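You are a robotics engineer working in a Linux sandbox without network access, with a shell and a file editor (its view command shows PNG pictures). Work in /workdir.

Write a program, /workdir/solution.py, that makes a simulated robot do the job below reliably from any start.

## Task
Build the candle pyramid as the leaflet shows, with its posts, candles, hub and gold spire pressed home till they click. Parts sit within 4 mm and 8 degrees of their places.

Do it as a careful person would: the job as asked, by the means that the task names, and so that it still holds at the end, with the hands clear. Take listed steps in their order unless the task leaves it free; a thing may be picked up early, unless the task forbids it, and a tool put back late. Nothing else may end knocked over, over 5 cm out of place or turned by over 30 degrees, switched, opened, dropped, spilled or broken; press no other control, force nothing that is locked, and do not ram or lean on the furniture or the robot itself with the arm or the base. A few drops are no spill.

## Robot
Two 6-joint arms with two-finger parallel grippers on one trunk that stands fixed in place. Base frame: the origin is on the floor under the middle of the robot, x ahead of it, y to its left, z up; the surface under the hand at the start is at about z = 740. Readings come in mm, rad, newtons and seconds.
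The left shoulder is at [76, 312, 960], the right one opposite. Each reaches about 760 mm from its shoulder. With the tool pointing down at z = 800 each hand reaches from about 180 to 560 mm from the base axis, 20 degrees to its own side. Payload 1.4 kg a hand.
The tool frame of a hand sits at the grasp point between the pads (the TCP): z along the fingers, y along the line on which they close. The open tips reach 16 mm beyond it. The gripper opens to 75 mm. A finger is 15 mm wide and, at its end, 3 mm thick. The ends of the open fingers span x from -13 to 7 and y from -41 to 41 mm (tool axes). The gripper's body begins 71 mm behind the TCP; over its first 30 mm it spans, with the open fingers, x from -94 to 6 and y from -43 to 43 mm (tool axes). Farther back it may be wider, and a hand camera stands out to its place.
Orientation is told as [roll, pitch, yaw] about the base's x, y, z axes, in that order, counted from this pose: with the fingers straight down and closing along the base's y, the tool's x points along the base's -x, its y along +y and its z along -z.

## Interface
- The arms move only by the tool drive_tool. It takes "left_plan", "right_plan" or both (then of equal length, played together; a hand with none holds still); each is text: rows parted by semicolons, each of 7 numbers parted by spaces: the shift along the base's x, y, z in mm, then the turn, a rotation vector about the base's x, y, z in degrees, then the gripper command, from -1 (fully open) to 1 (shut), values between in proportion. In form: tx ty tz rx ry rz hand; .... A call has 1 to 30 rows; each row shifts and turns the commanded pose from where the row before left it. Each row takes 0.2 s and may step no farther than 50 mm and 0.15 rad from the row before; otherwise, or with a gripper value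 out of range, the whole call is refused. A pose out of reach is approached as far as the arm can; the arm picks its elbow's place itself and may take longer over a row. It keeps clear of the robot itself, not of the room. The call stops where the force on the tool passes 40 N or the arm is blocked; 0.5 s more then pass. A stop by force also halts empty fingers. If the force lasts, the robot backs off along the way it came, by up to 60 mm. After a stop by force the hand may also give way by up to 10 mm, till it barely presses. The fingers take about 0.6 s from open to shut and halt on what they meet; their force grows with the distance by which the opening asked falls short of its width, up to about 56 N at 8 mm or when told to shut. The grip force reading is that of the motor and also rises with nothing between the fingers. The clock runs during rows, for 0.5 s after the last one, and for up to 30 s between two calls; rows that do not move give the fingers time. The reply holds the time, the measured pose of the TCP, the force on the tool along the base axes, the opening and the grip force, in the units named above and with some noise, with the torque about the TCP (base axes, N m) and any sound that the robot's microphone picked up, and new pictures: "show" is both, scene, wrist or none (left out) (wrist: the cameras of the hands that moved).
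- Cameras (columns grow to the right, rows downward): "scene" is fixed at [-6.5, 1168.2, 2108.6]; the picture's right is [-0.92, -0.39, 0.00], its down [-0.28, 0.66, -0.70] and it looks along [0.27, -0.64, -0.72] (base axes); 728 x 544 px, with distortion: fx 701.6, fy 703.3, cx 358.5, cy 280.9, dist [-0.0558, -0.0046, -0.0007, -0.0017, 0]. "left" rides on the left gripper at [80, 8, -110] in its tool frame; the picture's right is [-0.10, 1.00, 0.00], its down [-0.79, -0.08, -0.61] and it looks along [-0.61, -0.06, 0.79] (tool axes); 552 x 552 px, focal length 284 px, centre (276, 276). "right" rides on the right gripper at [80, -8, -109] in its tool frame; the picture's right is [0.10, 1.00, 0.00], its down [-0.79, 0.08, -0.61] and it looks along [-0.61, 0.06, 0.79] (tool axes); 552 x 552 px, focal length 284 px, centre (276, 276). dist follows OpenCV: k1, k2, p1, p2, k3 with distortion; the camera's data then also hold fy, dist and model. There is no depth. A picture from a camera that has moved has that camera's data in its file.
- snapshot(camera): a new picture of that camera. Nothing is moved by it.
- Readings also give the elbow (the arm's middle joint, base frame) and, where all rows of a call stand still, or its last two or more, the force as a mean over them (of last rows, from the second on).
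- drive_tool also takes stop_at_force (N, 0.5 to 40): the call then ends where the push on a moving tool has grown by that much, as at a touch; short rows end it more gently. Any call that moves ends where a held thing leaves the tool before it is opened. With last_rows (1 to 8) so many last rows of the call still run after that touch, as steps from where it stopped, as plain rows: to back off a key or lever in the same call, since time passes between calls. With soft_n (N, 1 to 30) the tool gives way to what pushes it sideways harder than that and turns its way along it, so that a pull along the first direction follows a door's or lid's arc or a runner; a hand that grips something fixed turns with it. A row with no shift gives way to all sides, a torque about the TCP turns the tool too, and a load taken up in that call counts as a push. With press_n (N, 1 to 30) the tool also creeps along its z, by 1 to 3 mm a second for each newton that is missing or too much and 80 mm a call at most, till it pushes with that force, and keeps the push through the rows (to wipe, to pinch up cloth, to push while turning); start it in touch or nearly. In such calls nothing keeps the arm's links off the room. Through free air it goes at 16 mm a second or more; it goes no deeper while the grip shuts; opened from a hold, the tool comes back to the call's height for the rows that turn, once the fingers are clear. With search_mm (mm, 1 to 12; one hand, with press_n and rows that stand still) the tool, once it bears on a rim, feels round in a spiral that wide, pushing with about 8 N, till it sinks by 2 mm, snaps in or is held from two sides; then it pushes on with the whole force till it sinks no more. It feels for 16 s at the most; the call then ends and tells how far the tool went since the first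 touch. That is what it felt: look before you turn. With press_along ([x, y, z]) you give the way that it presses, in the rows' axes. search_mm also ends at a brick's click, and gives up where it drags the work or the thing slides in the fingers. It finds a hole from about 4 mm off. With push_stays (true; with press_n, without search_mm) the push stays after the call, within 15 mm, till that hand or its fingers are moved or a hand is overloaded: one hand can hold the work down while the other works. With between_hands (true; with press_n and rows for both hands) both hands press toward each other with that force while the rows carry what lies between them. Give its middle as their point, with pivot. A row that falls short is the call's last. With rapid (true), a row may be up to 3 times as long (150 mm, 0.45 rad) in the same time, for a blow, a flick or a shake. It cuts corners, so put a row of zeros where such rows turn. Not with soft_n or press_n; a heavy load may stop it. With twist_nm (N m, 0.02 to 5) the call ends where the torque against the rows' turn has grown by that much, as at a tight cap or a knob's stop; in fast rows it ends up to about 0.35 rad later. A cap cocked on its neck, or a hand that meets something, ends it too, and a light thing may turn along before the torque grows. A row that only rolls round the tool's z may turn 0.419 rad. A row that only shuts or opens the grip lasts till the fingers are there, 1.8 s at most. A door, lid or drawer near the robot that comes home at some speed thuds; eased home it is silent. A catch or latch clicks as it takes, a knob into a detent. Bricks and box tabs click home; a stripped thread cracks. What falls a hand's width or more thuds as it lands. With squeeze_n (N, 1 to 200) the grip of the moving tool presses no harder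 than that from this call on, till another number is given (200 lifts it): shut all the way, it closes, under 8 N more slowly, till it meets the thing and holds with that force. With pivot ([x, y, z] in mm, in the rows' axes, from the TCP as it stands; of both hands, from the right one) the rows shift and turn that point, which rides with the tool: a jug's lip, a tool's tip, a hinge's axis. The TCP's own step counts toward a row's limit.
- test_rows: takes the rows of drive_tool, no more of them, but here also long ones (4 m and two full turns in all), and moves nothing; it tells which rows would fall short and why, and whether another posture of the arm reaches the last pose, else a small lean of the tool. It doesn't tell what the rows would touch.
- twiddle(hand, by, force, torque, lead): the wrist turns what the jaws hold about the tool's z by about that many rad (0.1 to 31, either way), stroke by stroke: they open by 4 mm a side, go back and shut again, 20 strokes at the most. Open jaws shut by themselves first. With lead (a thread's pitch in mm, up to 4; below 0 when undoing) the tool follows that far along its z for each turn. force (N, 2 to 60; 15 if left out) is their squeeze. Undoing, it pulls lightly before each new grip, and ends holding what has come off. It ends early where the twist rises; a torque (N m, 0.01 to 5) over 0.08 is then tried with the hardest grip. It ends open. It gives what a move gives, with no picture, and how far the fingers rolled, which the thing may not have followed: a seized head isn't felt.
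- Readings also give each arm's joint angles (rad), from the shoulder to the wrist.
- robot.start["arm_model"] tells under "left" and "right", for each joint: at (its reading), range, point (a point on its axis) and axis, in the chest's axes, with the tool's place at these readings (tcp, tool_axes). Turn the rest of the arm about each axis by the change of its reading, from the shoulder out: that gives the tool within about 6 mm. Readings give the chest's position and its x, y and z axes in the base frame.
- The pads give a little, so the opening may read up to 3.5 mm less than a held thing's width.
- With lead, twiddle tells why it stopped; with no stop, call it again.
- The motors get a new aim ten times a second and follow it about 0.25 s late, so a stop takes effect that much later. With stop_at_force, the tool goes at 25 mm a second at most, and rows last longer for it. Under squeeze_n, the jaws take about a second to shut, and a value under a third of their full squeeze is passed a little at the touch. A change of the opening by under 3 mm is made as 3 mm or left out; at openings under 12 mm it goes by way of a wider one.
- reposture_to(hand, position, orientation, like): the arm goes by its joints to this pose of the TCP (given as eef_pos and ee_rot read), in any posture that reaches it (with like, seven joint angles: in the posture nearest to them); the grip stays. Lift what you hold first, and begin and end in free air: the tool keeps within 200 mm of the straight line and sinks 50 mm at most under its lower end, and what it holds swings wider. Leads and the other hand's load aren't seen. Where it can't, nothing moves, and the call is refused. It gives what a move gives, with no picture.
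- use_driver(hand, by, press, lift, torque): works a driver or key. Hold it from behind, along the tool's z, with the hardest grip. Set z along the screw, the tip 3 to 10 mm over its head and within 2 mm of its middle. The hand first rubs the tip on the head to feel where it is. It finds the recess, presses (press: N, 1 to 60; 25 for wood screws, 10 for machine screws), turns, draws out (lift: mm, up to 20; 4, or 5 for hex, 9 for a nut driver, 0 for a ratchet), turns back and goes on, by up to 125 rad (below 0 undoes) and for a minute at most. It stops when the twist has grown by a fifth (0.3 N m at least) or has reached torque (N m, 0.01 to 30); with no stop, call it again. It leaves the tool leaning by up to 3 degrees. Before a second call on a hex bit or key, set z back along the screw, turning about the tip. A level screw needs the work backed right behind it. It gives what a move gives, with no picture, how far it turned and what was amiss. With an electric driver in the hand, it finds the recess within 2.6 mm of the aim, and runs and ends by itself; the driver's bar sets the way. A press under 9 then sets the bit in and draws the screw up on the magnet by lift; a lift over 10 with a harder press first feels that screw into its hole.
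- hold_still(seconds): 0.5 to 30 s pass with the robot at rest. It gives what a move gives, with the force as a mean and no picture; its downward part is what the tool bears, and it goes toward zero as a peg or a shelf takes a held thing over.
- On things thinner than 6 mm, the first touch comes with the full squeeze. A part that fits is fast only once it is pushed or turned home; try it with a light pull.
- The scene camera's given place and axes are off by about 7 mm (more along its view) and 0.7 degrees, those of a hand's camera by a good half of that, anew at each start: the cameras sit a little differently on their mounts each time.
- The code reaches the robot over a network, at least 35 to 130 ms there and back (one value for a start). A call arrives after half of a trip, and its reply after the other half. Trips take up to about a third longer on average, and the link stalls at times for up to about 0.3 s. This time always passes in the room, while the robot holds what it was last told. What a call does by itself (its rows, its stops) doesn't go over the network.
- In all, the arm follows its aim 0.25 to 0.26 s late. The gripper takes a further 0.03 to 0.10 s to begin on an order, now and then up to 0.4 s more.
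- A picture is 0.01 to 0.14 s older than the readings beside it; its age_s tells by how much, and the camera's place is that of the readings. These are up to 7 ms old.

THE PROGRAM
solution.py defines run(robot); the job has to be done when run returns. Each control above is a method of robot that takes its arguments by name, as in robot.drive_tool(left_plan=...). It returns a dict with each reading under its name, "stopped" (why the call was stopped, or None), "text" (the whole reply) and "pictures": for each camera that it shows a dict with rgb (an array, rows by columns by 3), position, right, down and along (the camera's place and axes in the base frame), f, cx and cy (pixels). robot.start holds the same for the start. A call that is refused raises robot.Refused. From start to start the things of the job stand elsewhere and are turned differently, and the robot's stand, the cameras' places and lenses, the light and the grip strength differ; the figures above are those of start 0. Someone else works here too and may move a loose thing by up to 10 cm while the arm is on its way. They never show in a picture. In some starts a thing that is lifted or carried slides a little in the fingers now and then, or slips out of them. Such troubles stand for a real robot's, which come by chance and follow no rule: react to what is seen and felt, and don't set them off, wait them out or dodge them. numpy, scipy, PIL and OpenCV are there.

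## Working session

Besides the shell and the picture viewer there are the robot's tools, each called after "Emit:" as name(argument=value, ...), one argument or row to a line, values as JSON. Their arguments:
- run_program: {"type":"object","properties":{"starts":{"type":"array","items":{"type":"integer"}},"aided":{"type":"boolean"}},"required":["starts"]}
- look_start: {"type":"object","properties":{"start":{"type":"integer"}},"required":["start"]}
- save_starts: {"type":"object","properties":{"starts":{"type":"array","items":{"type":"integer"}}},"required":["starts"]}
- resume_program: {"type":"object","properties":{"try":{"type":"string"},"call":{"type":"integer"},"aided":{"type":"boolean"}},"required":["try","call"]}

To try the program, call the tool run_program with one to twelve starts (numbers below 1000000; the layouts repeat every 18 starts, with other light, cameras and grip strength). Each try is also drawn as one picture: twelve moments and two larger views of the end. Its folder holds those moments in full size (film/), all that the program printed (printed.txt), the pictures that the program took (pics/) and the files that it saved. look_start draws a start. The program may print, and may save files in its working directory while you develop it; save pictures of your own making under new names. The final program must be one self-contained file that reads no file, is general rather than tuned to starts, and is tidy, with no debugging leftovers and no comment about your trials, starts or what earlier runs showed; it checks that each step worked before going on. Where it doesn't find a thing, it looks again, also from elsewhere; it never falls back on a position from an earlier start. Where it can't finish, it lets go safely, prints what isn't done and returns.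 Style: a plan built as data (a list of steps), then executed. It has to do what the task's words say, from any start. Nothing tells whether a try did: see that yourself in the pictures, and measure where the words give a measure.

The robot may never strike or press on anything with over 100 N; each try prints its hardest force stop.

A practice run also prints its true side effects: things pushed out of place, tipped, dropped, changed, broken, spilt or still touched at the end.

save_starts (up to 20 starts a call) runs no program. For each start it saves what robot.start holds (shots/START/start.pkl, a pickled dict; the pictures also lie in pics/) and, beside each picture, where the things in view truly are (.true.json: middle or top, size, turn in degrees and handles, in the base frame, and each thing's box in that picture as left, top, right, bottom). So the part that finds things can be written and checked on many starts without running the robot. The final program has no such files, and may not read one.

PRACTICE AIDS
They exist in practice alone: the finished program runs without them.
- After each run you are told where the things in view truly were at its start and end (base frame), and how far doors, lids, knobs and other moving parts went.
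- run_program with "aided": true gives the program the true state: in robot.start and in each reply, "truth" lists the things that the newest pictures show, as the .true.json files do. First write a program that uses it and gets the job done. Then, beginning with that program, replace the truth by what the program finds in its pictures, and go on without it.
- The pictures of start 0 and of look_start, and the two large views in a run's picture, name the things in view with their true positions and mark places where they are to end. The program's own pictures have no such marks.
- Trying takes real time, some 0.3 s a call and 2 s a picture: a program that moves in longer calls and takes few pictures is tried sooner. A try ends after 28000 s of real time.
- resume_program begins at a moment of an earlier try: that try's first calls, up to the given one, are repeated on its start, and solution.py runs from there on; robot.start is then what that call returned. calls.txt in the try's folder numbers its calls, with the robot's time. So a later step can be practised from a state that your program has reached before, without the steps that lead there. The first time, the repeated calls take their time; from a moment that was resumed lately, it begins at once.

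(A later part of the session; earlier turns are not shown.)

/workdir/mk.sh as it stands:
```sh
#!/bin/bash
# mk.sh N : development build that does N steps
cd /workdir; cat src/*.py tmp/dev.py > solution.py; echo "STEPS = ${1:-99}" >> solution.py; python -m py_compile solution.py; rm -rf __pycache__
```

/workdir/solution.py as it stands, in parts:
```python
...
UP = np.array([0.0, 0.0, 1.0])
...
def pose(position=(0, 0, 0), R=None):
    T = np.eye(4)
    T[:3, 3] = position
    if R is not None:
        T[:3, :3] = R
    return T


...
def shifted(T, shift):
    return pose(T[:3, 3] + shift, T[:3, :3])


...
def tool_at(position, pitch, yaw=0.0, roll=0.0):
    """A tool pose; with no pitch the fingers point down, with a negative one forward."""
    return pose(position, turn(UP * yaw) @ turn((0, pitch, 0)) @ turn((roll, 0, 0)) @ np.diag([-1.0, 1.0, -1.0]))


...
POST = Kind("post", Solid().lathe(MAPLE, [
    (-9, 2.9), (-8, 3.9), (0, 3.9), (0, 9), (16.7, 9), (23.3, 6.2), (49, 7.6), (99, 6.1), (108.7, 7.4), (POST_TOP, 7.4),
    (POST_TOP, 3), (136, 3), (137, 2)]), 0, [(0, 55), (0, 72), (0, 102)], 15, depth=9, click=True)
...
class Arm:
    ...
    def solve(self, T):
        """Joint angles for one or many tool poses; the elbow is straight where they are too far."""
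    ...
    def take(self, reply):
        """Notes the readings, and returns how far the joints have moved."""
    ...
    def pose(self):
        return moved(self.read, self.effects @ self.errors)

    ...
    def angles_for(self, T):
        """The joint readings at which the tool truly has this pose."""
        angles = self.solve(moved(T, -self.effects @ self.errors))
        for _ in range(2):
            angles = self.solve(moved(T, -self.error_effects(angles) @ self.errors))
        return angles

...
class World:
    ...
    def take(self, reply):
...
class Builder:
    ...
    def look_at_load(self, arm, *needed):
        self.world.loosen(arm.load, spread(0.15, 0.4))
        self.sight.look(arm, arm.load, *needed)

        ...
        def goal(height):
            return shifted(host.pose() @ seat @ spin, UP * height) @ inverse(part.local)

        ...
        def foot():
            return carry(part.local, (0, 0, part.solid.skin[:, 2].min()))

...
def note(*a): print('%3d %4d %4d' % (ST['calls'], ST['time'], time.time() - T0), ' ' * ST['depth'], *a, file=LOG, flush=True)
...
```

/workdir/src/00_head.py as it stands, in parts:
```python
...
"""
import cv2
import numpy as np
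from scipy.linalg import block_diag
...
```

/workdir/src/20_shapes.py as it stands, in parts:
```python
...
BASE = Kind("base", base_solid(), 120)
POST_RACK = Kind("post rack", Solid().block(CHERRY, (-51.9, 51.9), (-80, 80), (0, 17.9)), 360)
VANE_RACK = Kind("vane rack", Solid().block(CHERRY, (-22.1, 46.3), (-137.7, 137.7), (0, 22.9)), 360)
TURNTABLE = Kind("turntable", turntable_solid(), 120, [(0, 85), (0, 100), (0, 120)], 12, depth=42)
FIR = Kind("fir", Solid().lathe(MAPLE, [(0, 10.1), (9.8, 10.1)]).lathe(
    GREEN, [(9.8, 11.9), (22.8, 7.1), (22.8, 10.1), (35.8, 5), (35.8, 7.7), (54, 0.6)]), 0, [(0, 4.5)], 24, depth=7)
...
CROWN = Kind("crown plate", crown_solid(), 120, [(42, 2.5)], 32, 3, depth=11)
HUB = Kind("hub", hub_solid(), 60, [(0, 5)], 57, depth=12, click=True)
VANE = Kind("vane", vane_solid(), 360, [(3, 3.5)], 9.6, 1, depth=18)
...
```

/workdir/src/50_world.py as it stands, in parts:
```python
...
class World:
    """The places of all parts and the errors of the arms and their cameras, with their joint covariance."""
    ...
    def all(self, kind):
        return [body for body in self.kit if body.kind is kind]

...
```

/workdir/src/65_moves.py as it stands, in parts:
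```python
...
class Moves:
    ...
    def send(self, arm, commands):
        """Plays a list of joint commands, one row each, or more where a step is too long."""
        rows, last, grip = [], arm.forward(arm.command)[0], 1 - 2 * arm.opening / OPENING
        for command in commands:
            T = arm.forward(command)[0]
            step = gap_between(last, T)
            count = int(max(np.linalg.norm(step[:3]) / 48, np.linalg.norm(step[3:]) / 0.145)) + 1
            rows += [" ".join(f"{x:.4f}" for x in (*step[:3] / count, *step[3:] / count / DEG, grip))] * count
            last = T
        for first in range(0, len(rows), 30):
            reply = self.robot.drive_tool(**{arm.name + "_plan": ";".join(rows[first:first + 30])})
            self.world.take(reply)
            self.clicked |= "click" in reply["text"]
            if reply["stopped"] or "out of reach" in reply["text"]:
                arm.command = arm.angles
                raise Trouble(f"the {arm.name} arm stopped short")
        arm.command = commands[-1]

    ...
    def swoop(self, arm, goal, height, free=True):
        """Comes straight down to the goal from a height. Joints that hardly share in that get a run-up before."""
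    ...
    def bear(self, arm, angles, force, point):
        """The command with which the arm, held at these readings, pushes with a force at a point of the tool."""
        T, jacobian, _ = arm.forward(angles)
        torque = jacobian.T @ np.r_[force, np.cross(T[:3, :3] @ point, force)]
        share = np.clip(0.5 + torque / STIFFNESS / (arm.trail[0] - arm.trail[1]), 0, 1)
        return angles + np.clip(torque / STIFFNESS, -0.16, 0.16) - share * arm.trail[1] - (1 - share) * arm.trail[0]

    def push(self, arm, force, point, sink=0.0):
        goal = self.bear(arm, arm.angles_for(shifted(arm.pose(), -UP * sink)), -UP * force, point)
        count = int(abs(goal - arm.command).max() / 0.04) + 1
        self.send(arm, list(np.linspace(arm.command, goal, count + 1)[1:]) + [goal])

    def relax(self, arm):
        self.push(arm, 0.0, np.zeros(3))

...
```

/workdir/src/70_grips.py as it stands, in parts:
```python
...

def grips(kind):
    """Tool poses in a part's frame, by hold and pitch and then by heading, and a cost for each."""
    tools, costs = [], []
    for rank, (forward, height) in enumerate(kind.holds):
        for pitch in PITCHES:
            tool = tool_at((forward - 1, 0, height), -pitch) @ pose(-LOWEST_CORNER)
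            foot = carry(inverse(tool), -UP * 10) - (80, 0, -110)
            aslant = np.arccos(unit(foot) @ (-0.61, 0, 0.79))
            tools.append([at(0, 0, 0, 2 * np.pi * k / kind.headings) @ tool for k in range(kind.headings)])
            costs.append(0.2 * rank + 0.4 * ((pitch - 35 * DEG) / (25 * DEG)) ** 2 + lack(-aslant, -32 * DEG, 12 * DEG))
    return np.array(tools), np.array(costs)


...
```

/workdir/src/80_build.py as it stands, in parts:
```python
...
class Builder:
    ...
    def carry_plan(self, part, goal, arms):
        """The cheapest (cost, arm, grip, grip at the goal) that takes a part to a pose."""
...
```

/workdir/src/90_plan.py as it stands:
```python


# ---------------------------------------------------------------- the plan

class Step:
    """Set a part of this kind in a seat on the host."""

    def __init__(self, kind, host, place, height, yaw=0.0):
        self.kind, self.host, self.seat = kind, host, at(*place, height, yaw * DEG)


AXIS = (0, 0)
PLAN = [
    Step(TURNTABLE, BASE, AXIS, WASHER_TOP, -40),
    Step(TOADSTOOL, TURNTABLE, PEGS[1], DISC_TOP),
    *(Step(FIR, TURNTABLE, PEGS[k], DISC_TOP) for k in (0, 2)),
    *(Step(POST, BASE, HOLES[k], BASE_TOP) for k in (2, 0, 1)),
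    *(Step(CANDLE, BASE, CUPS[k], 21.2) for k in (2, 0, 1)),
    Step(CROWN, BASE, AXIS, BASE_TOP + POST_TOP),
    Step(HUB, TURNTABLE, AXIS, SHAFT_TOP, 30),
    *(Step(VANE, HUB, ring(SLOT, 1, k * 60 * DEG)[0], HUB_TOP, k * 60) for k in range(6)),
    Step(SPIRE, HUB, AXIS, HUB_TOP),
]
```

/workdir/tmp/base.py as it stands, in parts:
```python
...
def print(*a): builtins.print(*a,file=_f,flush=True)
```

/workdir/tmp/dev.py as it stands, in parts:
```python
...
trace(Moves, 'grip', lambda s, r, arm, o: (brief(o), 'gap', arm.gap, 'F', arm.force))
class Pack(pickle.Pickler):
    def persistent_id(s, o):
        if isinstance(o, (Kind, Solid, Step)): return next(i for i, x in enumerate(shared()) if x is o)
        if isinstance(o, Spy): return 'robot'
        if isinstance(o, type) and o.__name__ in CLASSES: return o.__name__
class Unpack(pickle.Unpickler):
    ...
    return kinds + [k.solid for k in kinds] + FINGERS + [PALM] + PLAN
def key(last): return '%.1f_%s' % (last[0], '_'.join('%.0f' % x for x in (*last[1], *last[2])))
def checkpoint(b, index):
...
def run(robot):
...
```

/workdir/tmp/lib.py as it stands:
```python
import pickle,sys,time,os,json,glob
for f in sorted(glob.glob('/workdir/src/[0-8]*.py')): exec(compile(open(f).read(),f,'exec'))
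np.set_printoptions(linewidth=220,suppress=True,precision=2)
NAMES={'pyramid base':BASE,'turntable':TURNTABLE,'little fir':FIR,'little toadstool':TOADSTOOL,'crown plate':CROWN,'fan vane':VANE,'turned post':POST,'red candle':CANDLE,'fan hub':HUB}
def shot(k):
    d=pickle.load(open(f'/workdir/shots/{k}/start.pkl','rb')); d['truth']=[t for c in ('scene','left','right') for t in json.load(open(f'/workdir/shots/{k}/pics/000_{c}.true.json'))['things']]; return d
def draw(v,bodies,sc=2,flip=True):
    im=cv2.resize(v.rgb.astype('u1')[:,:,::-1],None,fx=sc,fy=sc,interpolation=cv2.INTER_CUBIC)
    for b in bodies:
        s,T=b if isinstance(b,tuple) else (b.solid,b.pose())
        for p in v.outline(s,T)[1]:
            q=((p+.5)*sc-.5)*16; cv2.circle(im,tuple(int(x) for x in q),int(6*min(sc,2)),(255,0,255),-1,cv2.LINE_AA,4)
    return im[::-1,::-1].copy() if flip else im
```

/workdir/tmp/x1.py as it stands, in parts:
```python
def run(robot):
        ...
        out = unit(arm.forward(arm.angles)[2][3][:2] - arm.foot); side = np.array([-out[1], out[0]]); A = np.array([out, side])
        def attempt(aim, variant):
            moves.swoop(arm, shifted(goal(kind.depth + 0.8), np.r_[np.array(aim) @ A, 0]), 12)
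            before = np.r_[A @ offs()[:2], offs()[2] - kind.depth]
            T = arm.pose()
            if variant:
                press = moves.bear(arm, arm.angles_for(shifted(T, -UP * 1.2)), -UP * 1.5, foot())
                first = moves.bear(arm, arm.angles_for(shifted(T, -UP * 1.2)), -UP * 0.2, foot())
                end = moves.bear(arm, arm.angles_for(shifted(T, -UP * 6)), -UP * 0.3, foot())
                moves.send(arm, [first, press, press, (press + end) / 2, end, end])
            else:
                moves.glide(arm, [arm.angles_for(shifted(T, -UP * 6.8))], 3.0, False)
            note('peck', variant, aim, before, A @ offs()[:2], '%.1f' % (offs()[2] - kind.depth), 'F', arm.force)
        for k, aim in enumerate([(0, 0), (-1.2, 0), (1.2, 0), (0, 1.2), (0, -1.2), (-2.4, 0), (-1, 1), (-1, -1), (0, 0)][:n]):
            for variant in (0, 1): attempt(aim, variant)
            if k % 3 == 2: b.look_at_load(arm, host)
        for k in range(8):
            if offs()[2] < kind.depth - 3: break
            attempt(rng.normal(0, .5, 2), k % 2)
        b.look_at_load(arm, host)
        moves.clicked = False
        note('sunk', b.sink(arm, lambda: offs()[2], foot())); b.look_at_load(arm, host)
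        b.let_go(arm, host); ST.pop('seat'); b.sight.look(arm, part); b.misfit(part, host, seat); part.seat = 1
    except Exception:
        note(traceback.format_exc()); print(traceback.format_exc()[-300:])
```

Emit:
resume_program(
  try="011_start3",
  call=93,
)

```text
start 3: the program ran to its end; ended at 245 s after 60 calls; force stops 0; side effects: py post0 is still touched; picture: runs/014_start3/film.png
truly, at the start (base frame, mm): pyramid base middle [458.0, -18.0, 772.0], turned -89.0 degrees; turntable middle [550.0, 150.0, 821.0], turned -90.0 degrees; little fir middle [363.0, 290.0, 767.0], turned -83.0 degrees; little fir middle [278.0, 149.0, 767.0], turned -90.0 degrees; little toadstool middle [395.0, 187.0, 760.0], turned -107.0 degrees; crown plate middle [616.0, -296.0, 745.0], turned -120.0 degrees; fan vane middle [383.0, -267.0, 766.0], turned 0.0 degrees; fan vane middle [383.0, -313.0, 766.0], turned 0.0 degrees; fan vane middle [383.0, -359.0, 766.0], turned 0.0 degrees; fan vane middle [383.0, -405.0, 766.0], turned 0.0 degrees; fan vane middle [383.0, -451.0, 766.0], turned 0.0 degrees; fan vane middle [383.0, -497.0, 766.0], turned 0.0 degrees; turned post middle [517.0, 361.0, 821.0], turned -83.0 degrees; red candle middle [457.0, 354.0, 781.0], turned -83.0 degrees; turned post middle [523.0, 306.0, 821.0], turned -83.0 degrees; red candle middle [464.0, 299.0, 781.0], turned -83.0 degrees
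truly, at the end (base frame, mm): pyramid base middle [458.0, -18.0, 772.0], turned -89.0 degrees; turntable middle [458.0, -18.0, 844.0], turned -129.0 degrees; little fir middle [363.0, 290.0, 767.0], turned -83.0 degrees; little fir middle [278.0, 149.0, 767.0], turned -90.0 degrees; little toadstool middle [434.0, 1.0, 791.0], turned -126.0 degrees; crown plate middle [616.0, -296.0, 745.0], turned -120.0 degrees; fan vane middle [383.0, -267.0, 766.0], turned 0.0 degrees; fan vane middle [383.0, -313.0, 766.0], turned 0.0 degrees; fan vane middle [383.0, -359.0, 766.0], turned 0.0 degrees; fan vane middle [383.0, -405.0, 766.0], turned 0.0 degrees; fan vane middle [383.0, -451.0, 766.0], turned 0.0 degrees; fan vane middle [383.0, -497.0, 766.0], turned 0.0 degrees; turned post middle [424.0, 38.0, 824.0], turned -129.0 degrees; red candle middle [455.0, 353.0, 781.0], turned -82.0 degrees; turned post middle [522.0, 307.0, 821.0], turned -82.0 degrees; red candle middle [462.0, 299.0, 781.0], turned -82.0 degrees
^^
  File "solution.py", line 1542, in look
    try: return _look(self, arm, *needed)
                ~~~~~^^^^^^^^^^^^^^^^^^^^
  File "solution.py", line 901, in look
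    raise Trouble(f"the {body.kind.name} does not show where it should")
<run_path>.Trouble: the base does not show where it should
```

```bash
cd /workdir; cat runs/014_start3/out.txt | cut -c1-150 | head -190
```

```text
 93    0    1  cost 0.10779727020595145
 93    0    1  pick left post <-7.4 0.0 71.0 p44 h0>
 93    0    1   take left post <-7.4 0.0 71.0 p44 h0>
 94  134   10    travel left <510.1 358.9 929.7 p43 h6> [-0.26  0.34 -0.52] q3 1.91
 95  134   13    look left post 0.85/104  
 96  136   16    line <510.5 358.5 842.7 p43 h6> err [-0.68  1.46  0.52] F [-0.1 -0.2  1. ] 
 97  136   18    look left post 0.65/102  
 98  138   20    line <510.6 358.6 828.5 p43 h6> err [-0.28  0.54  0.7 ] F [0.5 0.  0.6] 
 99  139   22    grip 0.00 gap 13.4 F [-0.29 -0.16  0.66]
100  140   25   line <510.3 359.1 859.3 p43 h6> err [ 0.31  0.3  -3.31] F [-0.6 -0.4 -0.6] 
101  140   27   look left post 0.74/77  hand [43.9  -0.55 56.27]
102  145   37  travel left <417.0 39.5 863.6 p43 h-39> [-0.74  1.87 -1.6 ] q3 2.11
103  145   39  look left post 0.71/60 base 0.80/236 OFF [-0.59  2.69 30.87] tilt 1.1 hand [43.81 -0.47 56.3 ]
105  148   46  look left post 0.70/64 base 0.79/241 OFF [ 0.51  1.5  10.82] tilt 0.6 hand [43.78 -0.36 56.25]
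107  153   57  peck 0 (0, 0) [-0.77 -0.11  0.43] [-0.34  0.08] -5.7 F [-1.2 -0.2 -0.1]
109  158   71  peck 1 (0, 0) [-0.78 -0.02  0.34] [-0.51  0.08] -1.5 F [0.7 0.7 1.8]
111  163   81  peck 0 (-1.2, 0) [-1.97  0.06 -0.47] [ 0.12 -0.45] -2.3 F [-1.6  0.4  5.6]
113  167   93  peck 1 (-1.2, 0) [-1.5  -0.51  0.16] [-0.1  -0.28] -1.4 F [-0.1 -0.6  1.7]
115  172  103  peck 0 (1.2, 0) [0.98 0.04 0.89] [ 4.4  -0.35] -0.3 F [-1.7  1.3  4.3]
117  177  116  peck 1 (1.2, 0) [ 0.29 -0.24 -0.01] [ 1.15 -0.37] -0.3 F [-0.3  1.1  2.5]
118  177  118  look left post 0.69/71 base 0.78/245 OFF [2.44 0.63 8.4 ] tilt 0.5 hand [43.79 -0.15 56.23]
120  182  129  peck 0 (0, 1.2) [-1.    1.65 -0.7 ] [1.14 1.09] -1.8 F [-2.5  1.8  4.8]
122  187  140  peck 1 (0, 1.2) [-0.01  0.97  0.49] [0.52 1.01] -2.2 F [0.8 0.4 0.7]
124  192  152  peck 0 (0, -1.2) [ 0.11 -0.14  0.49] [ 1.12 -0.38] -1.6 F [-0.6  1.7  5.3]
126  197  164  peck 1 (0, -1.2) [-1.06 -1.55 -0.06] [ 0.35 -1.38] -0.7 F [0.4 0.1 1.8]
128  202  177  peck 0 (-2.4, 0) [-1.9  -1.1   1.08] [ 0.93 -1.14] -1.1 F [-1.2  1.9  4.9]
130  206  191  peck 1 (-2.4, 0) [-3.85 -0.58  0.24] [-2.56 -0.47] -0.4 F [-0.3  1.3  2.4]
131  206  193  look left post 0.62/68 base 0.78/238 OFF [-2.57  0.87  8.65] tilt 0.1 hand [43.76 -0.04 56.05]
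133  212  208  peck 0 (-1, 1) [-1.31  0.75  0.52] [1.18 0.08] -1.2 F [-1.3  0.1  3.1]
135  216  221  peck 1 (-1, 1) [-0.67  0.47  0.9 ] [-0.55  0.23] -0.4 F [ 0.2 -0.4  0.6]
137  221  233  peck 0 (-1, -1) [-1.02  0.21  0.72] [ 0.29 -0.89] -5.1 F [ 0.2 -0.6  1.3]
139  226  246  peck 1 (-1, -1) [-1.69 -1.96 -0.05] [ 0.37 -2.26] -0.7 F [0.2 0.6 2.3]
141  231  258  peck 0 (0, 0) [-0.71 -0.41  0.93] [ 0.72 -0.82] -1.4 F [-1.   0.7  3.8]
143  236  272  peck 1 (0, 0) [ 0.25 -0.41  0.63] [ 0.08 -0.81] -3.2 F [ 0.2 -0.2  0.3]
144  236  274  look left post 0.64/67 base 0.78/240 OFF [-0.07  0.23  5.03] tilt 0.3 hand [43.77  0.05 55.93]
145  236  276  look left post 0.64/68 base 0.78/241 OFF [-0.02  0.24  5.02] tilt 0.3 hand [43.77  0.09 55.86]
145  236  276  sink left  
146  237  279   line <416.2 40.4 829.2 p44 h-39> err [ 0.43 -0.28  0.75] F [-0.5  1.6  3.6] OFF [ 0.59 -0.17 -0.23] tilt 0.3
147  239  282   push 4 F [-2.8  2.   7.1] gap 13.4 OFF [-0.34  0.68 -1.51] tilt 0.2
148  240  286   push 9 F [-0.6  0.8 11.9] gap 13.4 OFF [-1.34  0.43 -2.4 ] tilt 0.2
149  241  289    !! heard: snap
149  241  289   push 15 F [-2.6  2.3 19.2] gap 13.4 OFF [-3.94  1.53 -5.49] tilt 0.6
150  242  292   push 22 F [-4.6  4.1 26.2] gap 13.4 OFF [ -7.8    3.36 -12.63] tilt 0.8
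151  243  296   push 29 F [-11.1   7.7  34.1] gap 13.5 OFF [ -6.05   1.1  -15.63] tilt 1.3
152  245  299   push 35 F [-8.6  6.5 33.5] gap 13.5 OFF [ -2.64  -2.18 -17.81] tilt 5.0
152  245  299  sunk False
153  245  307   locate base False 
153  245  307  mend base (np.float64(0.11073121780928345), 211) <456.3 -21.4 740.1 p0 h0>
153  245  307  mend post (np.float64(0.45824898603143743), 45) <416.8 35.0 742.9 p5 h-38>
153  245  309   locate crown plate True <643.3 -269.8 774.6 p0 h11>
153  245  309  mend crown plate (np.float64(0.6004988849352904), 13) <645.3 -272.8 774.6 p0 h11>
153  245  309  look left post 0.46/43 base 0.09/216 vane 0.18/32 turnta 0.07/54 OFF [ -5.3   -0.17 -16.93] tilt 4.8 hand [44.85 -0.25 52.58]
153  245  309  Traceback (most recent call last):
  File "solution.py", line 1637, in run
    note('sunk', b.sink(arm, lambda: offs()[2], foot())); b.look_at_load(arm, host)
                                                          ~~~~~~~~~~~~~~^^^^^^^^^^^
  File "solution.py", line 1325, in look_at_load
    self.sight.look(arm, arm.load, *needed)
    ~~~~~~~~~~~~~~~^^^^^^^^^^^^^^^^^^^^^^^^
  File "solution.py", line 1542, in look
    try: return _look(self, arm, *needed)
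                ~~~~~^^^^^^^^^^^^^^^^^^^^
  File "solution.py", line 901, in look
    raise Trouble(f"the {body.kind.name} does not show where it should")
<run_path>.Trouble: the base does not show where it should
```

```bash
cd /workdir
sed -i 's/self.clicked |= "click" in reply\["text"\]/self.clicked |= "snap" in reply["text"] or "click" in reply["text"]/' src/65_moves.py
python - <<'E'
s=open('/workdir/tmp/x1.py').read()
a=s.index('        def attempt'); b=s.index('        b.look_at_load(arm, host)\n        moves.clicked')
s=s[:a]+'''        def attempt(aim, variant):
            for _ in range(3):
                moves.swoop(arm, shifted(goal(kind.depth + 1.5), np.r_[np.array(aim) @ A, 0]), 9)
                b.look_at_load(arm, host)
                if variant == 2 or np.linalg.norm(A @ offs()[:2] - aim) < 0.7: break
            before = np.r_[A @ offs()[:2], offs()[2] - kind.depth]
            T = arm.pose(); rim = arm.angles_for(shifted(T, -UP * (before[2] + 1.0)))
            if variant == 1:
                cs = [moves.bear(arm, rim, -UP * f, foot()) for f in (0, 0.5, 1.5, 3, 5, 5)]
                moves.send(arm, cs)
                note('peck', variant, aim, before, A @ offs()[:2], '%.1f' % (offs()[2] - kind.depth), 'F', arm.force)
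                moves.relax(arm)
                note('   relaxed', A @ offs()[:2], '%.1f' % (offs()[2] - kind.depth), 'F', arm.force)
            else:
                r = b.moves.robot.drive_tool(left_plan="0 0 0 0 0 0 1;0 0 0 0 0 0 1", press_n=5, search_mm=5, press_along=[0, 0, -1]); world.take(r)
                note('search', aim, before, A @ offs()[:2], '%.1f' % (offs()[2] - kind.depth), 'F', arm.force)
                p = np.array(r['left_eef_pos']) + (0, 0, kind.depth + 12 - offs()[2])
                r = b.moves.robot.reposture_to(hand='left', position=list(p), orientation=r['left_ee_rot'], like=r['left_joint angles']); world.take(r)
                arm.command = arm.solve(tool_at(p, *np.array(r['left_ee_rot'])[[1, 2, 0]]))
                arm.command = arm.angles - arm.trail.mean(0)
                moves.swoop(arm, goal(kind.depth + 8), 9)
        if kind is POST:
            for aim in [(0, 0), (1.1, 0), (-1.1, 0), (0, 1.1), (0, -1.1), (-1.8, 0)]: attempt(aim, 1)
            for aim in [(2.5, 0), (-2.5, 0), (0, 2.5)]: attempt(aim, 2)
        else:
            for aim in [(1.2, 0), (-1.2, 0), (0, 1.2)]: attempt(aim, 1)
        for k in range(5):
            attempt(rng.normal(0, .3, 2), 1)
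            if offs()[2] < kind.depth - 2.2: break
'''+s[b:]
s=s.replace("        b.look_at_load(arm, host)\n        moves.clicked","        moves.clicked").replace("foot())); b.look_at_load(arm, host)","foot()))")
open('/workdir/tmp/x1.py','w').write(s)
E
./mk.sh 7; cat tmp/x1.py >> solution.py
```

```text
(no output)
```

Emit:
resume_program(
  try="011_start3",
  call=93,
)

```text
start 3: the program ran to its end; ended at 398 s after 151 calls; force stops 0; side effects: none; picture: runs/015_start3/film.png
truly, at the start (base frame, mm): pyramid base middle [458.0, -18.0, 772.0], turned -89.0 degrees; turntable middle [550.0, 150.0, 821.0], turned -90.0 degrees; little fir middle [363.0, 290.0, 767.0], turned -83.0 degrees; little fir middle [278.0, 149.0, 767.0], turned -90.0 degrees; little toadstool middle [395.0, 187.0, 760.0], turned -107.0 degrees; crown plate middle [616.0, -296.0, 745.0], turned -120.0 degrees; fan vane middle [383.0, -267.0, 766.0], turned 0.0 degrees; fan vane middle [383.0, -313.0, 766.0], turned 0.0 degrees; fan vane middle [383.0, -359.0, 766.0], turned 0.0 degrees; fan vane middle [383.0, -405.0, 766.0], turned 0.0 degrees; fan vane middle [383.0, -451.0, 766.0], turned 0.0 degrees; fan vane middle [383.0, -497.0, 766.0], turned 0.0 degrees; turned post middle [517.0, 361.0, 821.0], turned -83.0 degrees; red candle middle [457.0, 354.0, 781.0], turned -83.0 degrees; turned post middle [523.0, 306.0, 821.0], turned -83.0 degrees; red candle middle [464.0, 299.0, 781.0], turned -83.0 degrees
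truly, at the end (base frame, mm): pyramid base middle [458.0, -18.0, 772.0], turned -89.0 degrees; turntable middle [458.0, -18.0, 844.0], turned -129.0 degrees; little fir middle [363.0, 290.0, 767.0], turned -83.0 degrees; little toadstool middle [434.0, 2.0, 791.0], turned -127.0 degrees; crown plate middle [616.0, -296.0, 745.0], turned -120.0 degrees; fan vane middle [383.0, -267.0, 766.0], turned 0.0 degrees; fan vane middle [383.0, -313.0, 766.0], turned 0.0 degrees; fan vane middle [383.0, -359.0, 766.0], turned 0.0 degrees; fan vane middle [383.0, -405.0, 766.0], turned 0.0 degrees; fan vane middle [383.0, -451.0, 766.0], turned 0.0 degrees; fan vane middle [383.0, -497.0, 766.0], turned 0.0 degrees; red candle middle [370.0, -19.0, 797.0], turned -139.0 degrees; turned post middle [522.0, 307.0, 821.0], turned -82.0 degrees; red candle middle [462.0, 298.0, 781.0], turned -82.0 degrees; turned post middle [529.0, 252.0, 821.0], turned -82.0 degrees; red candle middle [470.0, 244.0, 781.0], turned -82.0 degrees
```

```bash
cd /workdir; cat runs/015_start3/out.txt | cut -c1-250 | sed -n '12,150p' | sed -e 's/ hand \[.*//' -e 's/look left//'
```

```text
102  146   38  travel left <416.5 40.0 863.4 p44 h-39> [ 0.48  1.44 -1.4 ] q3 2.12
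103  146   40   post 0.67/55 base 0.80/238 OFF [-0.04  1.32 30.67] tilt 0.9
105  149   47   post 0.71/59 base 0.79/233 OFF [-0.11  1.92 11.24] tilt 0.5
107  151   54   post 0.69/65 base 0.79/228 OFF [-0.83  1.57  8.57] tilt 0.1
109  155   63   post 0.69/60 base 0.78/241 OFF [-0.04  0.9  10.22] tilt 0.3
111  157   69   post 0.67/62 base 0.80/240 OFF [0.03 0.58 9.77] tilt 0.3
112  160   74  peck 1 (0, 0) [-0.31  0.49  0.77] [-2.11  0.4 ] -2.5 F [ 0.6 -1.2  4.5]
113  161   77  push 0.0 F [-0.6  0.   0.3] gap 13.4 OFF [-0.27  1.1   7.9 ] tilt 0.3
113  161   77     relaxed [-0.86  0.74] -1.1 F [-0.6  0.   0.3]
115  164   84   post 0.68/63 base 0.80/242 OFF [ 1.35  0.22 10.27] tilt 0.5
117  167   91   post 0.65/63 base 0.78/245 OFF [ 0.15 -1.15 10.62] tilt 0.5
119  169   99   post 0.63/63 base 0.77/245 OFF [-0.23 -1.29  9.86] tilt 0.3
120  172  104  peck 1 (1.1, 0) [ 0.56 -1.19  0.86] [-1.54 -1.01] -2.8 F [ 0.8 -0.7  4.6]
121  173  107  push 0.0 F [-0.6  1.3 -0.5] gap 13.4 OFF [-0.35 -0.5   7.5 ] tilt 0.4
121  173  107     relaxed [ 0.   -0.61] -1.5 F [-0.6  1.3 -0.5]
123  175  116   post 0.66/60 base 0.79/242 OFF [-0.43 -0.5  10.76] tilt 0.2
125  178  123   post 0.62/63 base 0.79/236 OFF [-0.59  1.19 11.35] tilt 0.3
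126  180  127  peck 1 (-1.1, 0) [-1.17  0.63  2.35] [-4.48  0.6 ] -1.8 F [-1.3  1.5  9.2]
127  182  130  push 0.0 F [0.1 1.  0.5] gap 13.4 OFF [-2.04  1.99  8.94] tilt 0.4
127  182  130     relaxed [-2.81  0.44] -0.1 F [0.1 1.  0.5]
129  184  137   post 0.64/63 base 0.78/239 OFF [-0.1   0.35  9.92] tilt 0.2
131  187  145   post 0.64/64 base 0.79/240 OFF [-0.08  0.17 10.32] tilt 0.2
133  190  153   post 0.65/62 base 0.78/237 OFF [ 0.52 -0.29 10.2 ] tilt 0.2
134  192  157  peck 1 (0, 1.1) [0.59 0.07 1.2 ] [-2.04 -1.05] -4.9 F [ 1.3 -1.5  2. ]
135  193  160  push 0.0 F [ 0.8 -0.6  0. ] gap 13.4 OFF [-0.31 -0.35  5.83] tilt 0.2
135  193  160     relaxed [-0.05 -0.46] -3.2 F [ 0.8 -0.6  0. ]
137  196  169   post 0.62/59 base 0.78/233 OFF [-0.4   0.69  9.51] tilt 0.2
139  199  177   post 0.59/65 base 0.79/241 OFF [-0.54 -0.34 10.74] tilt 0.2
140  201  183  peck 1 (0, -1.1) [-0.24 -0.59  1.74] [-1.87 -0.79] -5.7 F [ 1.8 -1.1  2.2]
141  203  187  push 0.0 F [ 0.2 -0.3 -0.2] gap 13.4 OFF [-0.4  -0.27  3.8 ] tilt 0.2
141  203  187     relaxed [-0.17 -0.45] -5.2 F [ 0.2 -0.3 -0.2]
143  205  196   post 0.63/62 base 0.79/233 OFF [-2.14  0.91  9.53] tilt 0.5
144  208  202  peck 1 (-1.8, 0) [-2.28 -0.5   0.53] [-3.91 -0.76] -1.4 F [-1.7  1.3 10.3]
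145  209  206  push 0.0 F [-0.4  0.2  0.6] gap 13.4 OFF [-2.78  0.81  9.4 ] tilt 0.5
145  209  206     relaxed [-2.74 -0.95] 0.4 F [-0.4  0.2  0.6]
147  212  214   post 0.65/61 base 0.78/242 OFF [ 1.16 -1.66 10.06] tilt 0.2
148  230  264  !! the left tool went since the first touch: [4.1, -0.1, -1.1]
148  230  264  search (2.5, 0) [ 1.91 -0.67  1.06] [17.94  0.63] -1.1 F [-1.29  0.88  5.67]
152  237  284   post 0.54/73 base 0.76/243 OFF [ 0.6   2.62 14.19] tilt 1.0
153  255  335  !! the left tool went since the first touch: [4.8, -0.4, -2.2]
153  255  335  search (-2.5, 0) [-1.03  2.48  5.19] [14.01  1.67] -2.1 F [-1.12  0.29  5.43]
157  264  357   post 0.46/77 base 0.77/237 OFF [ 0.04  3.83 11.09] tilt 0.2
158  272  378  !! the left tool went since the first touch: [16.9, -13.2, -12.7] / stopped in row 2 (left hand): it sank and bears again, or is held from two sides; the commanded pose is now the measured one
158  272  378  search (0, 2.5) [-2.19  3.14  2.09] [30.09  2.61] -15.7 F [-0.71 -0.16  4.02]
162  279  396   post 0.46/70 base 0.76/246 OFF [ 2.21 -1.6  13.59] tilt 1.0
164  282  406   post 0.46/56 base 0.77/241 OFF [ 0.87 -2.13 12.77] tilt 1.1
166  285  413  mend post (np.float64(0.48369473277999475), 73) <412.7 37.3 766.6 p5 h-38>
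166  285  413   post 0.48/73 base 0.79/233 OFF [-9.32  0.87  6.92] tilt 5.0
167  288  419  peck 1 [0.1  0.25] [-8.1  -4.69 -2.08] [-51.72  -4.04] -28.6 F [-2.   0.9  0.6]
168  289  422  push 0.0 F [-0.4  0.  -2.5] gap 13.3 OFF [-46.9   28.69 -19.72] tilt 7.1
168  289  422     relaxed [-54.84  -3.83] -28.7 F [-0.4  0.  -2.5]
168  289  422  sink left  
169  290  425   line <385.8 61.7 834.0 p38 h-39> err [ 2.25 -2.36 10.14] F [ 0.2 -0.5 -1.3] OFF [-43.94  25.98   9.05] tilt 6.7
170  292  428   push 4 F [ 0.1 -0.4  0.5] gap 13.3 OFF [-65.86  41.78  -7.8 ] tilt 11.2
171  293  431   push 9 F [0.8 0.4 0.8] gap 13.3 OFF [-107.79   72.48  -31.37] tilt 19.7
172  294  434   push 15 F [ 0.9 -0.6  1.1] gap 13.3 OFF [-151.64  104.69  -50.3 ] tilt 28.3
173  295  436   push 22 F [ 0.1 -0.6 13.1] gap 13.4 OFF [-159.99  110.79  -60.55] tilt 29.6
174  297  438   push 29 F [ 0.6  1.6 24.6] gap 13.5 OFF [-159.5   111.43  -63.75] tilt 28.6
175  298  440   push 35 F [-0.5  0.6 27.7] gap 13.4 OFF [-160.13  112.4   -68.2 ] tilt 27.8
175  298  440  sunk False
175  298  440  let_go left base
176  299  443   push 0.0 F [ 0.7 -0.4 -1.8] gap 13.4 OFF [-156.39  109.38  -64.61] tilt 27.1
177  300  445   grip 20.90 gap 20.4 F [ 0.3  -0.27 -1.12]
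178  303  448   line <299.7 124.2 852.6 p17 h-39> err [ 3.83 -2.35 13.17] F [-0.8  1.2 -1.2] 
179  303  450   post 0.55/71 base 0.81/132 fir 0.00/31  
179  303  450  misfit 198.37 mm 28.2 deg
179  303  450  cost 0.00816558743762748
179  303  450  pick left candle <-5.4 0.0 48.7 p37 h0>
179  303  450   take left candle <-5.4 0.0 48.7 p37 h0>
180  306  454    travel left <450.4 351.9 859.7 p37 h6> [ 1.87 -3.89  3.13] q3 2.18
181  306  457     candle 0.81/59  
182  308  459    line <450.2 351.8 808.4 p37 h7> err [-1.55 -2.47  1.29] F [0.3 0.2 0.8] 
183  308  460     candle 0.81/61  
184  310  462    line <450.0 351.9 794.3 p37 h7> err [-2.25 -0.94 -0.01] F [-1.  -0.6  0.9] 
186  314  467    grip 0.00 gap 12.6 F [0.12 0.16 1.43]
187  315  471   line <450.0 350.7 827.8 p37 h7> err [ 2.68  0.06 10.56] F [ 0.1  0.3 -0.9] 
188  315  473    candle 0.80/53 
189  320  483  travel left <365.2 -18.8 845.6 p36 h-49> [ 2.3  -0.36 -1.96] q3 1.98
190  320  485   candle 0.77/54 base 0.73/240 OFF [ 2.52 -0.64 31.71] tilt 0.2
192  323  493   candle 0.76/53 base 0.74/226 OFF [ 3.6   1.68 12.71] tilt 0.1
194  326  501   candle 0.77/55 base 0.71/221 OFF [ 0.54 -1.17 11.85] tilt 0.2
195  328  506  peck 1 (1.2, 0) [ 1.22 -0.44  0.85] [-1.6   0.45] -2.7 F [-0.3 -0.8  3.5]
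196  329  509  push 0.0 F [-1.7  1.4 -0.6] gap 12.6 OFF [ 0.84  0.67 10.34] tilt 0.3
196  329  509     relaxed [0.11 1.06] -0.7 F [-1.7  1.4 -0.6]
198  332  515   candle 0.76/54 base 0.71/231 OFF [-1.22  0.57 12.42] tilt 0.1
199  334  520  peck 1 (-1.2, 0) [-1.26 -0.47  1.42] [-5.65 -0.07] -0.9 F [-0.2 -0.6  6.9]
200  335  523  push 0.0 F [-0.7  0.2 -1.4] gap 12.6 OFF [-2.83  4.4  11.87] tilt 0.8
200  335  523     relaxed [-5.12  1.07] 0.9 F [-0.7  0.2 -1.4]
202  337  530   candle 0.76/50 base 0.74/222 OFF [ 2.45  1.67 12.56] tilt 0.3
204  340  539   candle 0.80/50 base 0.74/229 OFF [ 1.6   1.04 12.62] tilt 0.1
206  343  547   candle 0.76/51 base 0.72/229 OFF [ 1.5  1.  12.2] tilt 0.1
207  345  551  peck 1 (0, 1.2) [0.34 1.77 1.2 ] [-4.82  2.15] -1.3 F [-0.7  0.6  9.1]
208  347  555  push 0.0 F [-0.1  0.5 -0.5] gap 12.6 OFF [-0.69  4.93 12.01] tilt 0.9
208  347  555     relaxed [-4.    2.97] 1.0 F [-0.1  0.5 -0.5]
210  349  562   candle 0.78/51 base 0.70/224 OFF [-0.77 -1.08 12.05] tilt 0.6
212  352  570   candle 0.77/50 base 0.72/225 OFF [-0.25 -0.16 12.3 ] tilt 0.3
213  354  575  peck 1 [ 0.1  -0.39] [-0.06 -0.29  1.3 ] [-4.66  0.22] -1.4 F [-0.5 -1.4  7.5]
214  356  579  push 0.0 F [ 1.5 -0.7 -0.6] gap 12.6 OFF [-1.15  3.55 12.04] tilt 0.7
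214  356  579     relaxed [-3.34  1.67] 1.0 F [ 1.5 -0.7 -0.6]
216  358  586   candle 0.76/52 base 0.73/227 OFF [ 0.82  0.07 13.09] tilt 0.3
217  360  592  peck 1 [0.27 0.13] [0.53 0.64 2.09] [-4.78  1.21] -1.0 F [-1.5  1.   9.7]
218  362  595  push 0.0 F [ 0.  -0.2 -0.9] gap 12.6 OFF [-0.45  4.25 11.84] tilt 0.9
218  362  595     relaxed [-3.35  2.66] 0.8 F [ 0.  -0.2 -0.9]
220  364  602   candle 0.81/52 base 0.73/230 OFF [ 1.    0.86 11.44] tilt 0.5
222  367  609   candle 0.78/52 base 0.73/231 OFF [ 0.06 -0.38 12.59] tilt 0.2
223  369  614  peck 1 [-0.16  0.17] [ 0.31 -0.22  1.59] [-4.98  0.59] -1.2 F [-0.7 -0.2  7.9]
224  371  616  push 0.0 F [-1.4  1.1 -0.2] gap 12.6 OFF [-2.42  4.46 11.44] tilt 1.3
224  371  616     relaxed [-4.88  1.41] 0.4 F [-1.4  1.1 -0.2]
226  373  623   candle 0.75/53 base 0.73/229 OFF [ 0.33 -0.05 13.43] tilt 0.4
227  375  627  peck 1 [0.11 0.09] [0.27 0.2  2.43] [-6.46  1.39] -1.2 F [-3.1  1.3 10.3]
228  376  630  push 0.0 F [ 0.1 -0.2 -0.8] gap 12.6 OFF [-1.36  4.94 12.02] tilt 1.1
228  376  630     relaxed [-4.48  2.49] 1.0 F [ 0.1 -0.2 -0.8]
230  379  638   candle 0.75/51 base 0.72/222 OFF [-0.16  1.04 11.81] tilt 0.3
232  382  646   candle 0.79/50 base 0.74/225 OFF [-0.24 -0.51 12.9 ] tilt 0.3
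234  385  653   candle 0.75/53 base 0.73/229 OFF [ 0.88  0.15 12.59] tilt 0.3
235  387  658  peck 1 [0.01 0.16] [0.51 0.73 1.59] [-4.64  1.23] -1.2 F [1.5 0.  8.3]
236  388  661  push 0.0 F [ 0.1 -0.5 -0.6] gap 12.6 OFF [-0.97  4.32 11.66] tilt 1.2
236  388  661     relaxed [-3.76  2.34] 0.7 F [ 0.1 -0.5 -0.6]
236  388  661  sink left  
237  389  664   line <363.5 -13.8 810.5 p35 h-48> err [ 1.72 -3.52  5.74] F [ 0.2 -0.7  1.1] OFF [ 1.37 -0.07  4.87] tilt 0.1
238  391  668   push 4 F [ 2.8 -2.8  2.6] gap 12.6 OFF [0.43 0.83 0.91] tilt 0.3
239  392  671   push 9 F [ 1.5 -1.7  9.2] gap 12.6 OFF [-1.19  1.99 -1.87] tilt 0.6
240  393  674    !! heard: snap
240  393  674   push 15 F [ 1.4 -1.  14.8] gap 12.6 OFF [-3.35  3.1  -4.53] tilt 0.8
240  393  674  sunk True
240  393  674  let_go left base
241  395  679   push 0.0 F [-1.1 -0.4 -0.9] gap 12.6 OFF [ 1.15 -0.34 -0.15] tilt 0.3
242  396  681   grip 20.10 gap 19.6 F [-0.1  -0.16 -0.77]
243  398  684   line <364.7 -17.6 875.2 p37 h-49> err [ 2.57 -2.17 11.69] F [-1.   0.  -0.8] 
244  398  686   candle 0.84/58 base 0.78/234  
244  398  686  misfit 1.64 mm 1.3 deg
```

```bash
cd /workdir
python - <<'E'
exec(open('/workdir/tmp/lib.py').read())
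st = shot(3); w = World(st); arm = w.arms['left']; print(arm.limits)
for k in (BASE, POST_RACK, VANE_RACK, TURNTABLE, FIR, POST, CROWN, HUB, VANE): print(k.name, len(k.solid.skin), end='; ')
print([t for t in st['truth'] if 'spire' in str(t) or 'gold' in str(t)][:1]); print(sorted({t['name'] for k in range(18) for t in shot(k)['truth']}))
print([t for t in st['truth'] if t['name'] in ('fan vane', 'crown plate', 'pyramid base', 'red candle', 'turned post', 'fan hub')][:12:2])
E
cat tmp/v1.py | head -40
```

```text
[[-2.58  3.02]
 [-1.54  2.06]
 [ 0.03  3.05]
 [-1.54  1.54]
 [ 0.03  3.11]
 [-2.06  2.06]]
base 9915; post rack 4592; vane rack 5784; turntable 2892; fir 490; post 1034; crown plate 2046; hub 1132; vane 689; []
['crown plate', 'fan vane', 'little fir', 'little toadstool', 'pyramid base', 'red candle', 'turned post', 'turntable']
[{'name': 'pyramid base', 'centre': [458.0, -18.0, 772.0], 'size': [199.0, 230.0, 64.0], 'yaw': -89.0, 'tilt': 0, 'foot_top_z': [740.0, 804.0], 'box': [334, 213, 418, 283]}, {'name': 'fan vane', 'centre': [383.0, -267.0, 766.0], 'size': [91.0, 36.0, 40.0], 'yaw': 0.0, 'tilt': 3, 'foot_top_z': [744.0, 789.0], 'box': [410, 328, 439, 358]}, {'name': 'fan vane', 'centre': [383.0, -359.0, 766.0], 'size': [91.0, 36.0, 40.0], 'yaw': 0.0, 'tilt': 3, 'foot_top_z': [744.0, 788.0], 'box': [435, 355, 464, 384]}, {'name': 'fan vane', 'centre': [383.0, -451.0, 766.0], 'size': [91.0, 36.0, 40.0], 'yaw': 0.0, 'tilt': 3, 'foot_top_z': [744.0, 789.0], 'box': [461, 381, 490, 412]}, {'name': 'turned post', 'centre': [517.0, 361.0, 821.0], 'size': [18.0, 18.0, 147.0], 'yaw': -83.0, 'tilt': 0, 'foot_top_z': [748.0, 895.0], 'box': [284, 115, 297, 142]}, {'name': 'turned post', 'centre': [523.0, 306.0, 821.0], 'size': [18.0, 18.0, 147.0], 'yaw': -83.0, 'tilt':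 0, 'foot_top_z': [748.0, 895.0], 'box': [301, 128, 313, 157]}]
exec(open('/workdir/tmp/lib.py').read())
ims=[]
for k in map(int,sys.argv[1:]):
    st=shot(k); w=World(st); S=Sight(None,w)
    for h in HANDS:
        a=w.arms[h]; v=View(st['pictures'][h]); v.arm=a; t0=time.time()
        for _ in range(2): w.fit(v,a.fingers)
        S.refine(v); out=[]
        for b in w.kit:
            if b.parent is None and not b.found and S.locate(v,b):
                p=b.pose()[:2,3]; d=[np.hypot(*(p-t['centre'][:2])) for t in st['truth'] if NAMES.get(t['name']) is b.kind]
                out.append('%s %s %.2f d%s'%(b.kind.name,p.round().astype(int),S.match(v,w.family(b)),int(min(d)) if d else '?'))
        print(k,h,'%.1fs'%(time.time()-t0),' | '.join(out),flush=True); w.arrange(v); ims.append(draw(v,w.parts,1)[200:])
while len(ims)%4: ims.append(ims[0]*0)
cv2.imwrite('/workdir/tmp/a%s.png'%sys.argv[1],np.vstack([np.hstack(ims[i:i+4]) for i in range(0,len(ims),4)]))
```

```bash
cd /workdir && python - <<'E'
p='/workdir/src/70_grips.py'; s=open(p).read()
s=s.replace("def grips(kind):","@cache\ndef grips(kind):")
open(p,'w').write(s)
p='/workdir/src/00_head.py'; s=open(p).read()
s=s.replace("import cv2\n","from functools import cache\n\nimport cv2\n")
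open(p,'w').write(s)
E
cat > tmp/ck.py <<'E'
exec(open('/workdir/tmp/lib.py').read()); exec(open('/workdir/src/90_plan.py').read())
_d = open('/workdir/tmp/dev.py').read(); exec(_d[_d.index('class Pack('):_d.index('def key(')])
def load(f):
    u = Unpack(open(f, 'rb')); u.robot = None; return u.load()[0]
E
cat > tmp/x3.py <<'E'
exec(open('/workdir/tmp/ck.py').read())
b = load(glob.glob('/workdir/runs/011_start3/ck_129*')[0]); w = b.world
import cProfile, pstats
def go():
    for s in PLAN[2:10]:
        for p in w.all(s.kind)[:2]:
            t0 = time.time(); r = b.carry_plan(p, w.all(s.host)[0].pose() @ s.seat, w.arms.values()); print(s.kind.name, '%.2f' % r[0], r[1].name, '%.2fs' % (time.time() - t0))
cProfile.run('go()', '/tmp/prof'); pstats.Stats('/tmp/prof').sort_stats('tottime').print_stats(8)
E
python tmp/x3.py | cut -c1-150
```

```text
fir inf left 0.65s
fir inf left 0.98s
fir inf left 0.63s
fir 1.36 right 0.89s
post 0.25 left 0.08s
post 0.23 left 0.07s
post 0.87 left 0.19s
post 1.05 left 0.23s
post 0.13 left 0.05s
post 0.12 left 0.04s
candle 0.58 left 0.14s
candle 0.58 left 0.10s
candle 0.01 left 0.12s
candle 0.01 left 0.02s
candle 0.01 left 0.05s
candle 0.01 left 0.02s
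Sat Dec 26 20:08:46 2026    /tmp/prof

         464873 function calls (459934 primitive calls) in 4.258 seconds

   Ordered by: internal time
   List reduced from 110 to 8 due to restriction <8>

   ncalls  tottime  percall  cumtime  percall filename:lineno(function)
    10367    3.779    0.000    3.935    0.000 /workdir/src/65_moves.py:20(clearance)
       80    0.088    0.001    0.127    0.002 /workdir/src/65_moves.py:17(__init__)
    43674    0.085    0.000    0.085    0.000 {method 'reduce' of 'numpy.ufunc' objects}
     3410    0.034    0.000    0.035    0.000 /workdir/src/00_head.py:52(carry)
     5924    0.031    0.000    2.678    0.000 /workdir/src/70_grips.py:56(<genexpr>)
     5924    0.022    0.000    1.065    0.000 /workdir/src/70_grips.py:55(<genexpr>)
      128    0.016    0.000    0.026    0.000 /workdir/src/40_arm.py:52(solve)
```

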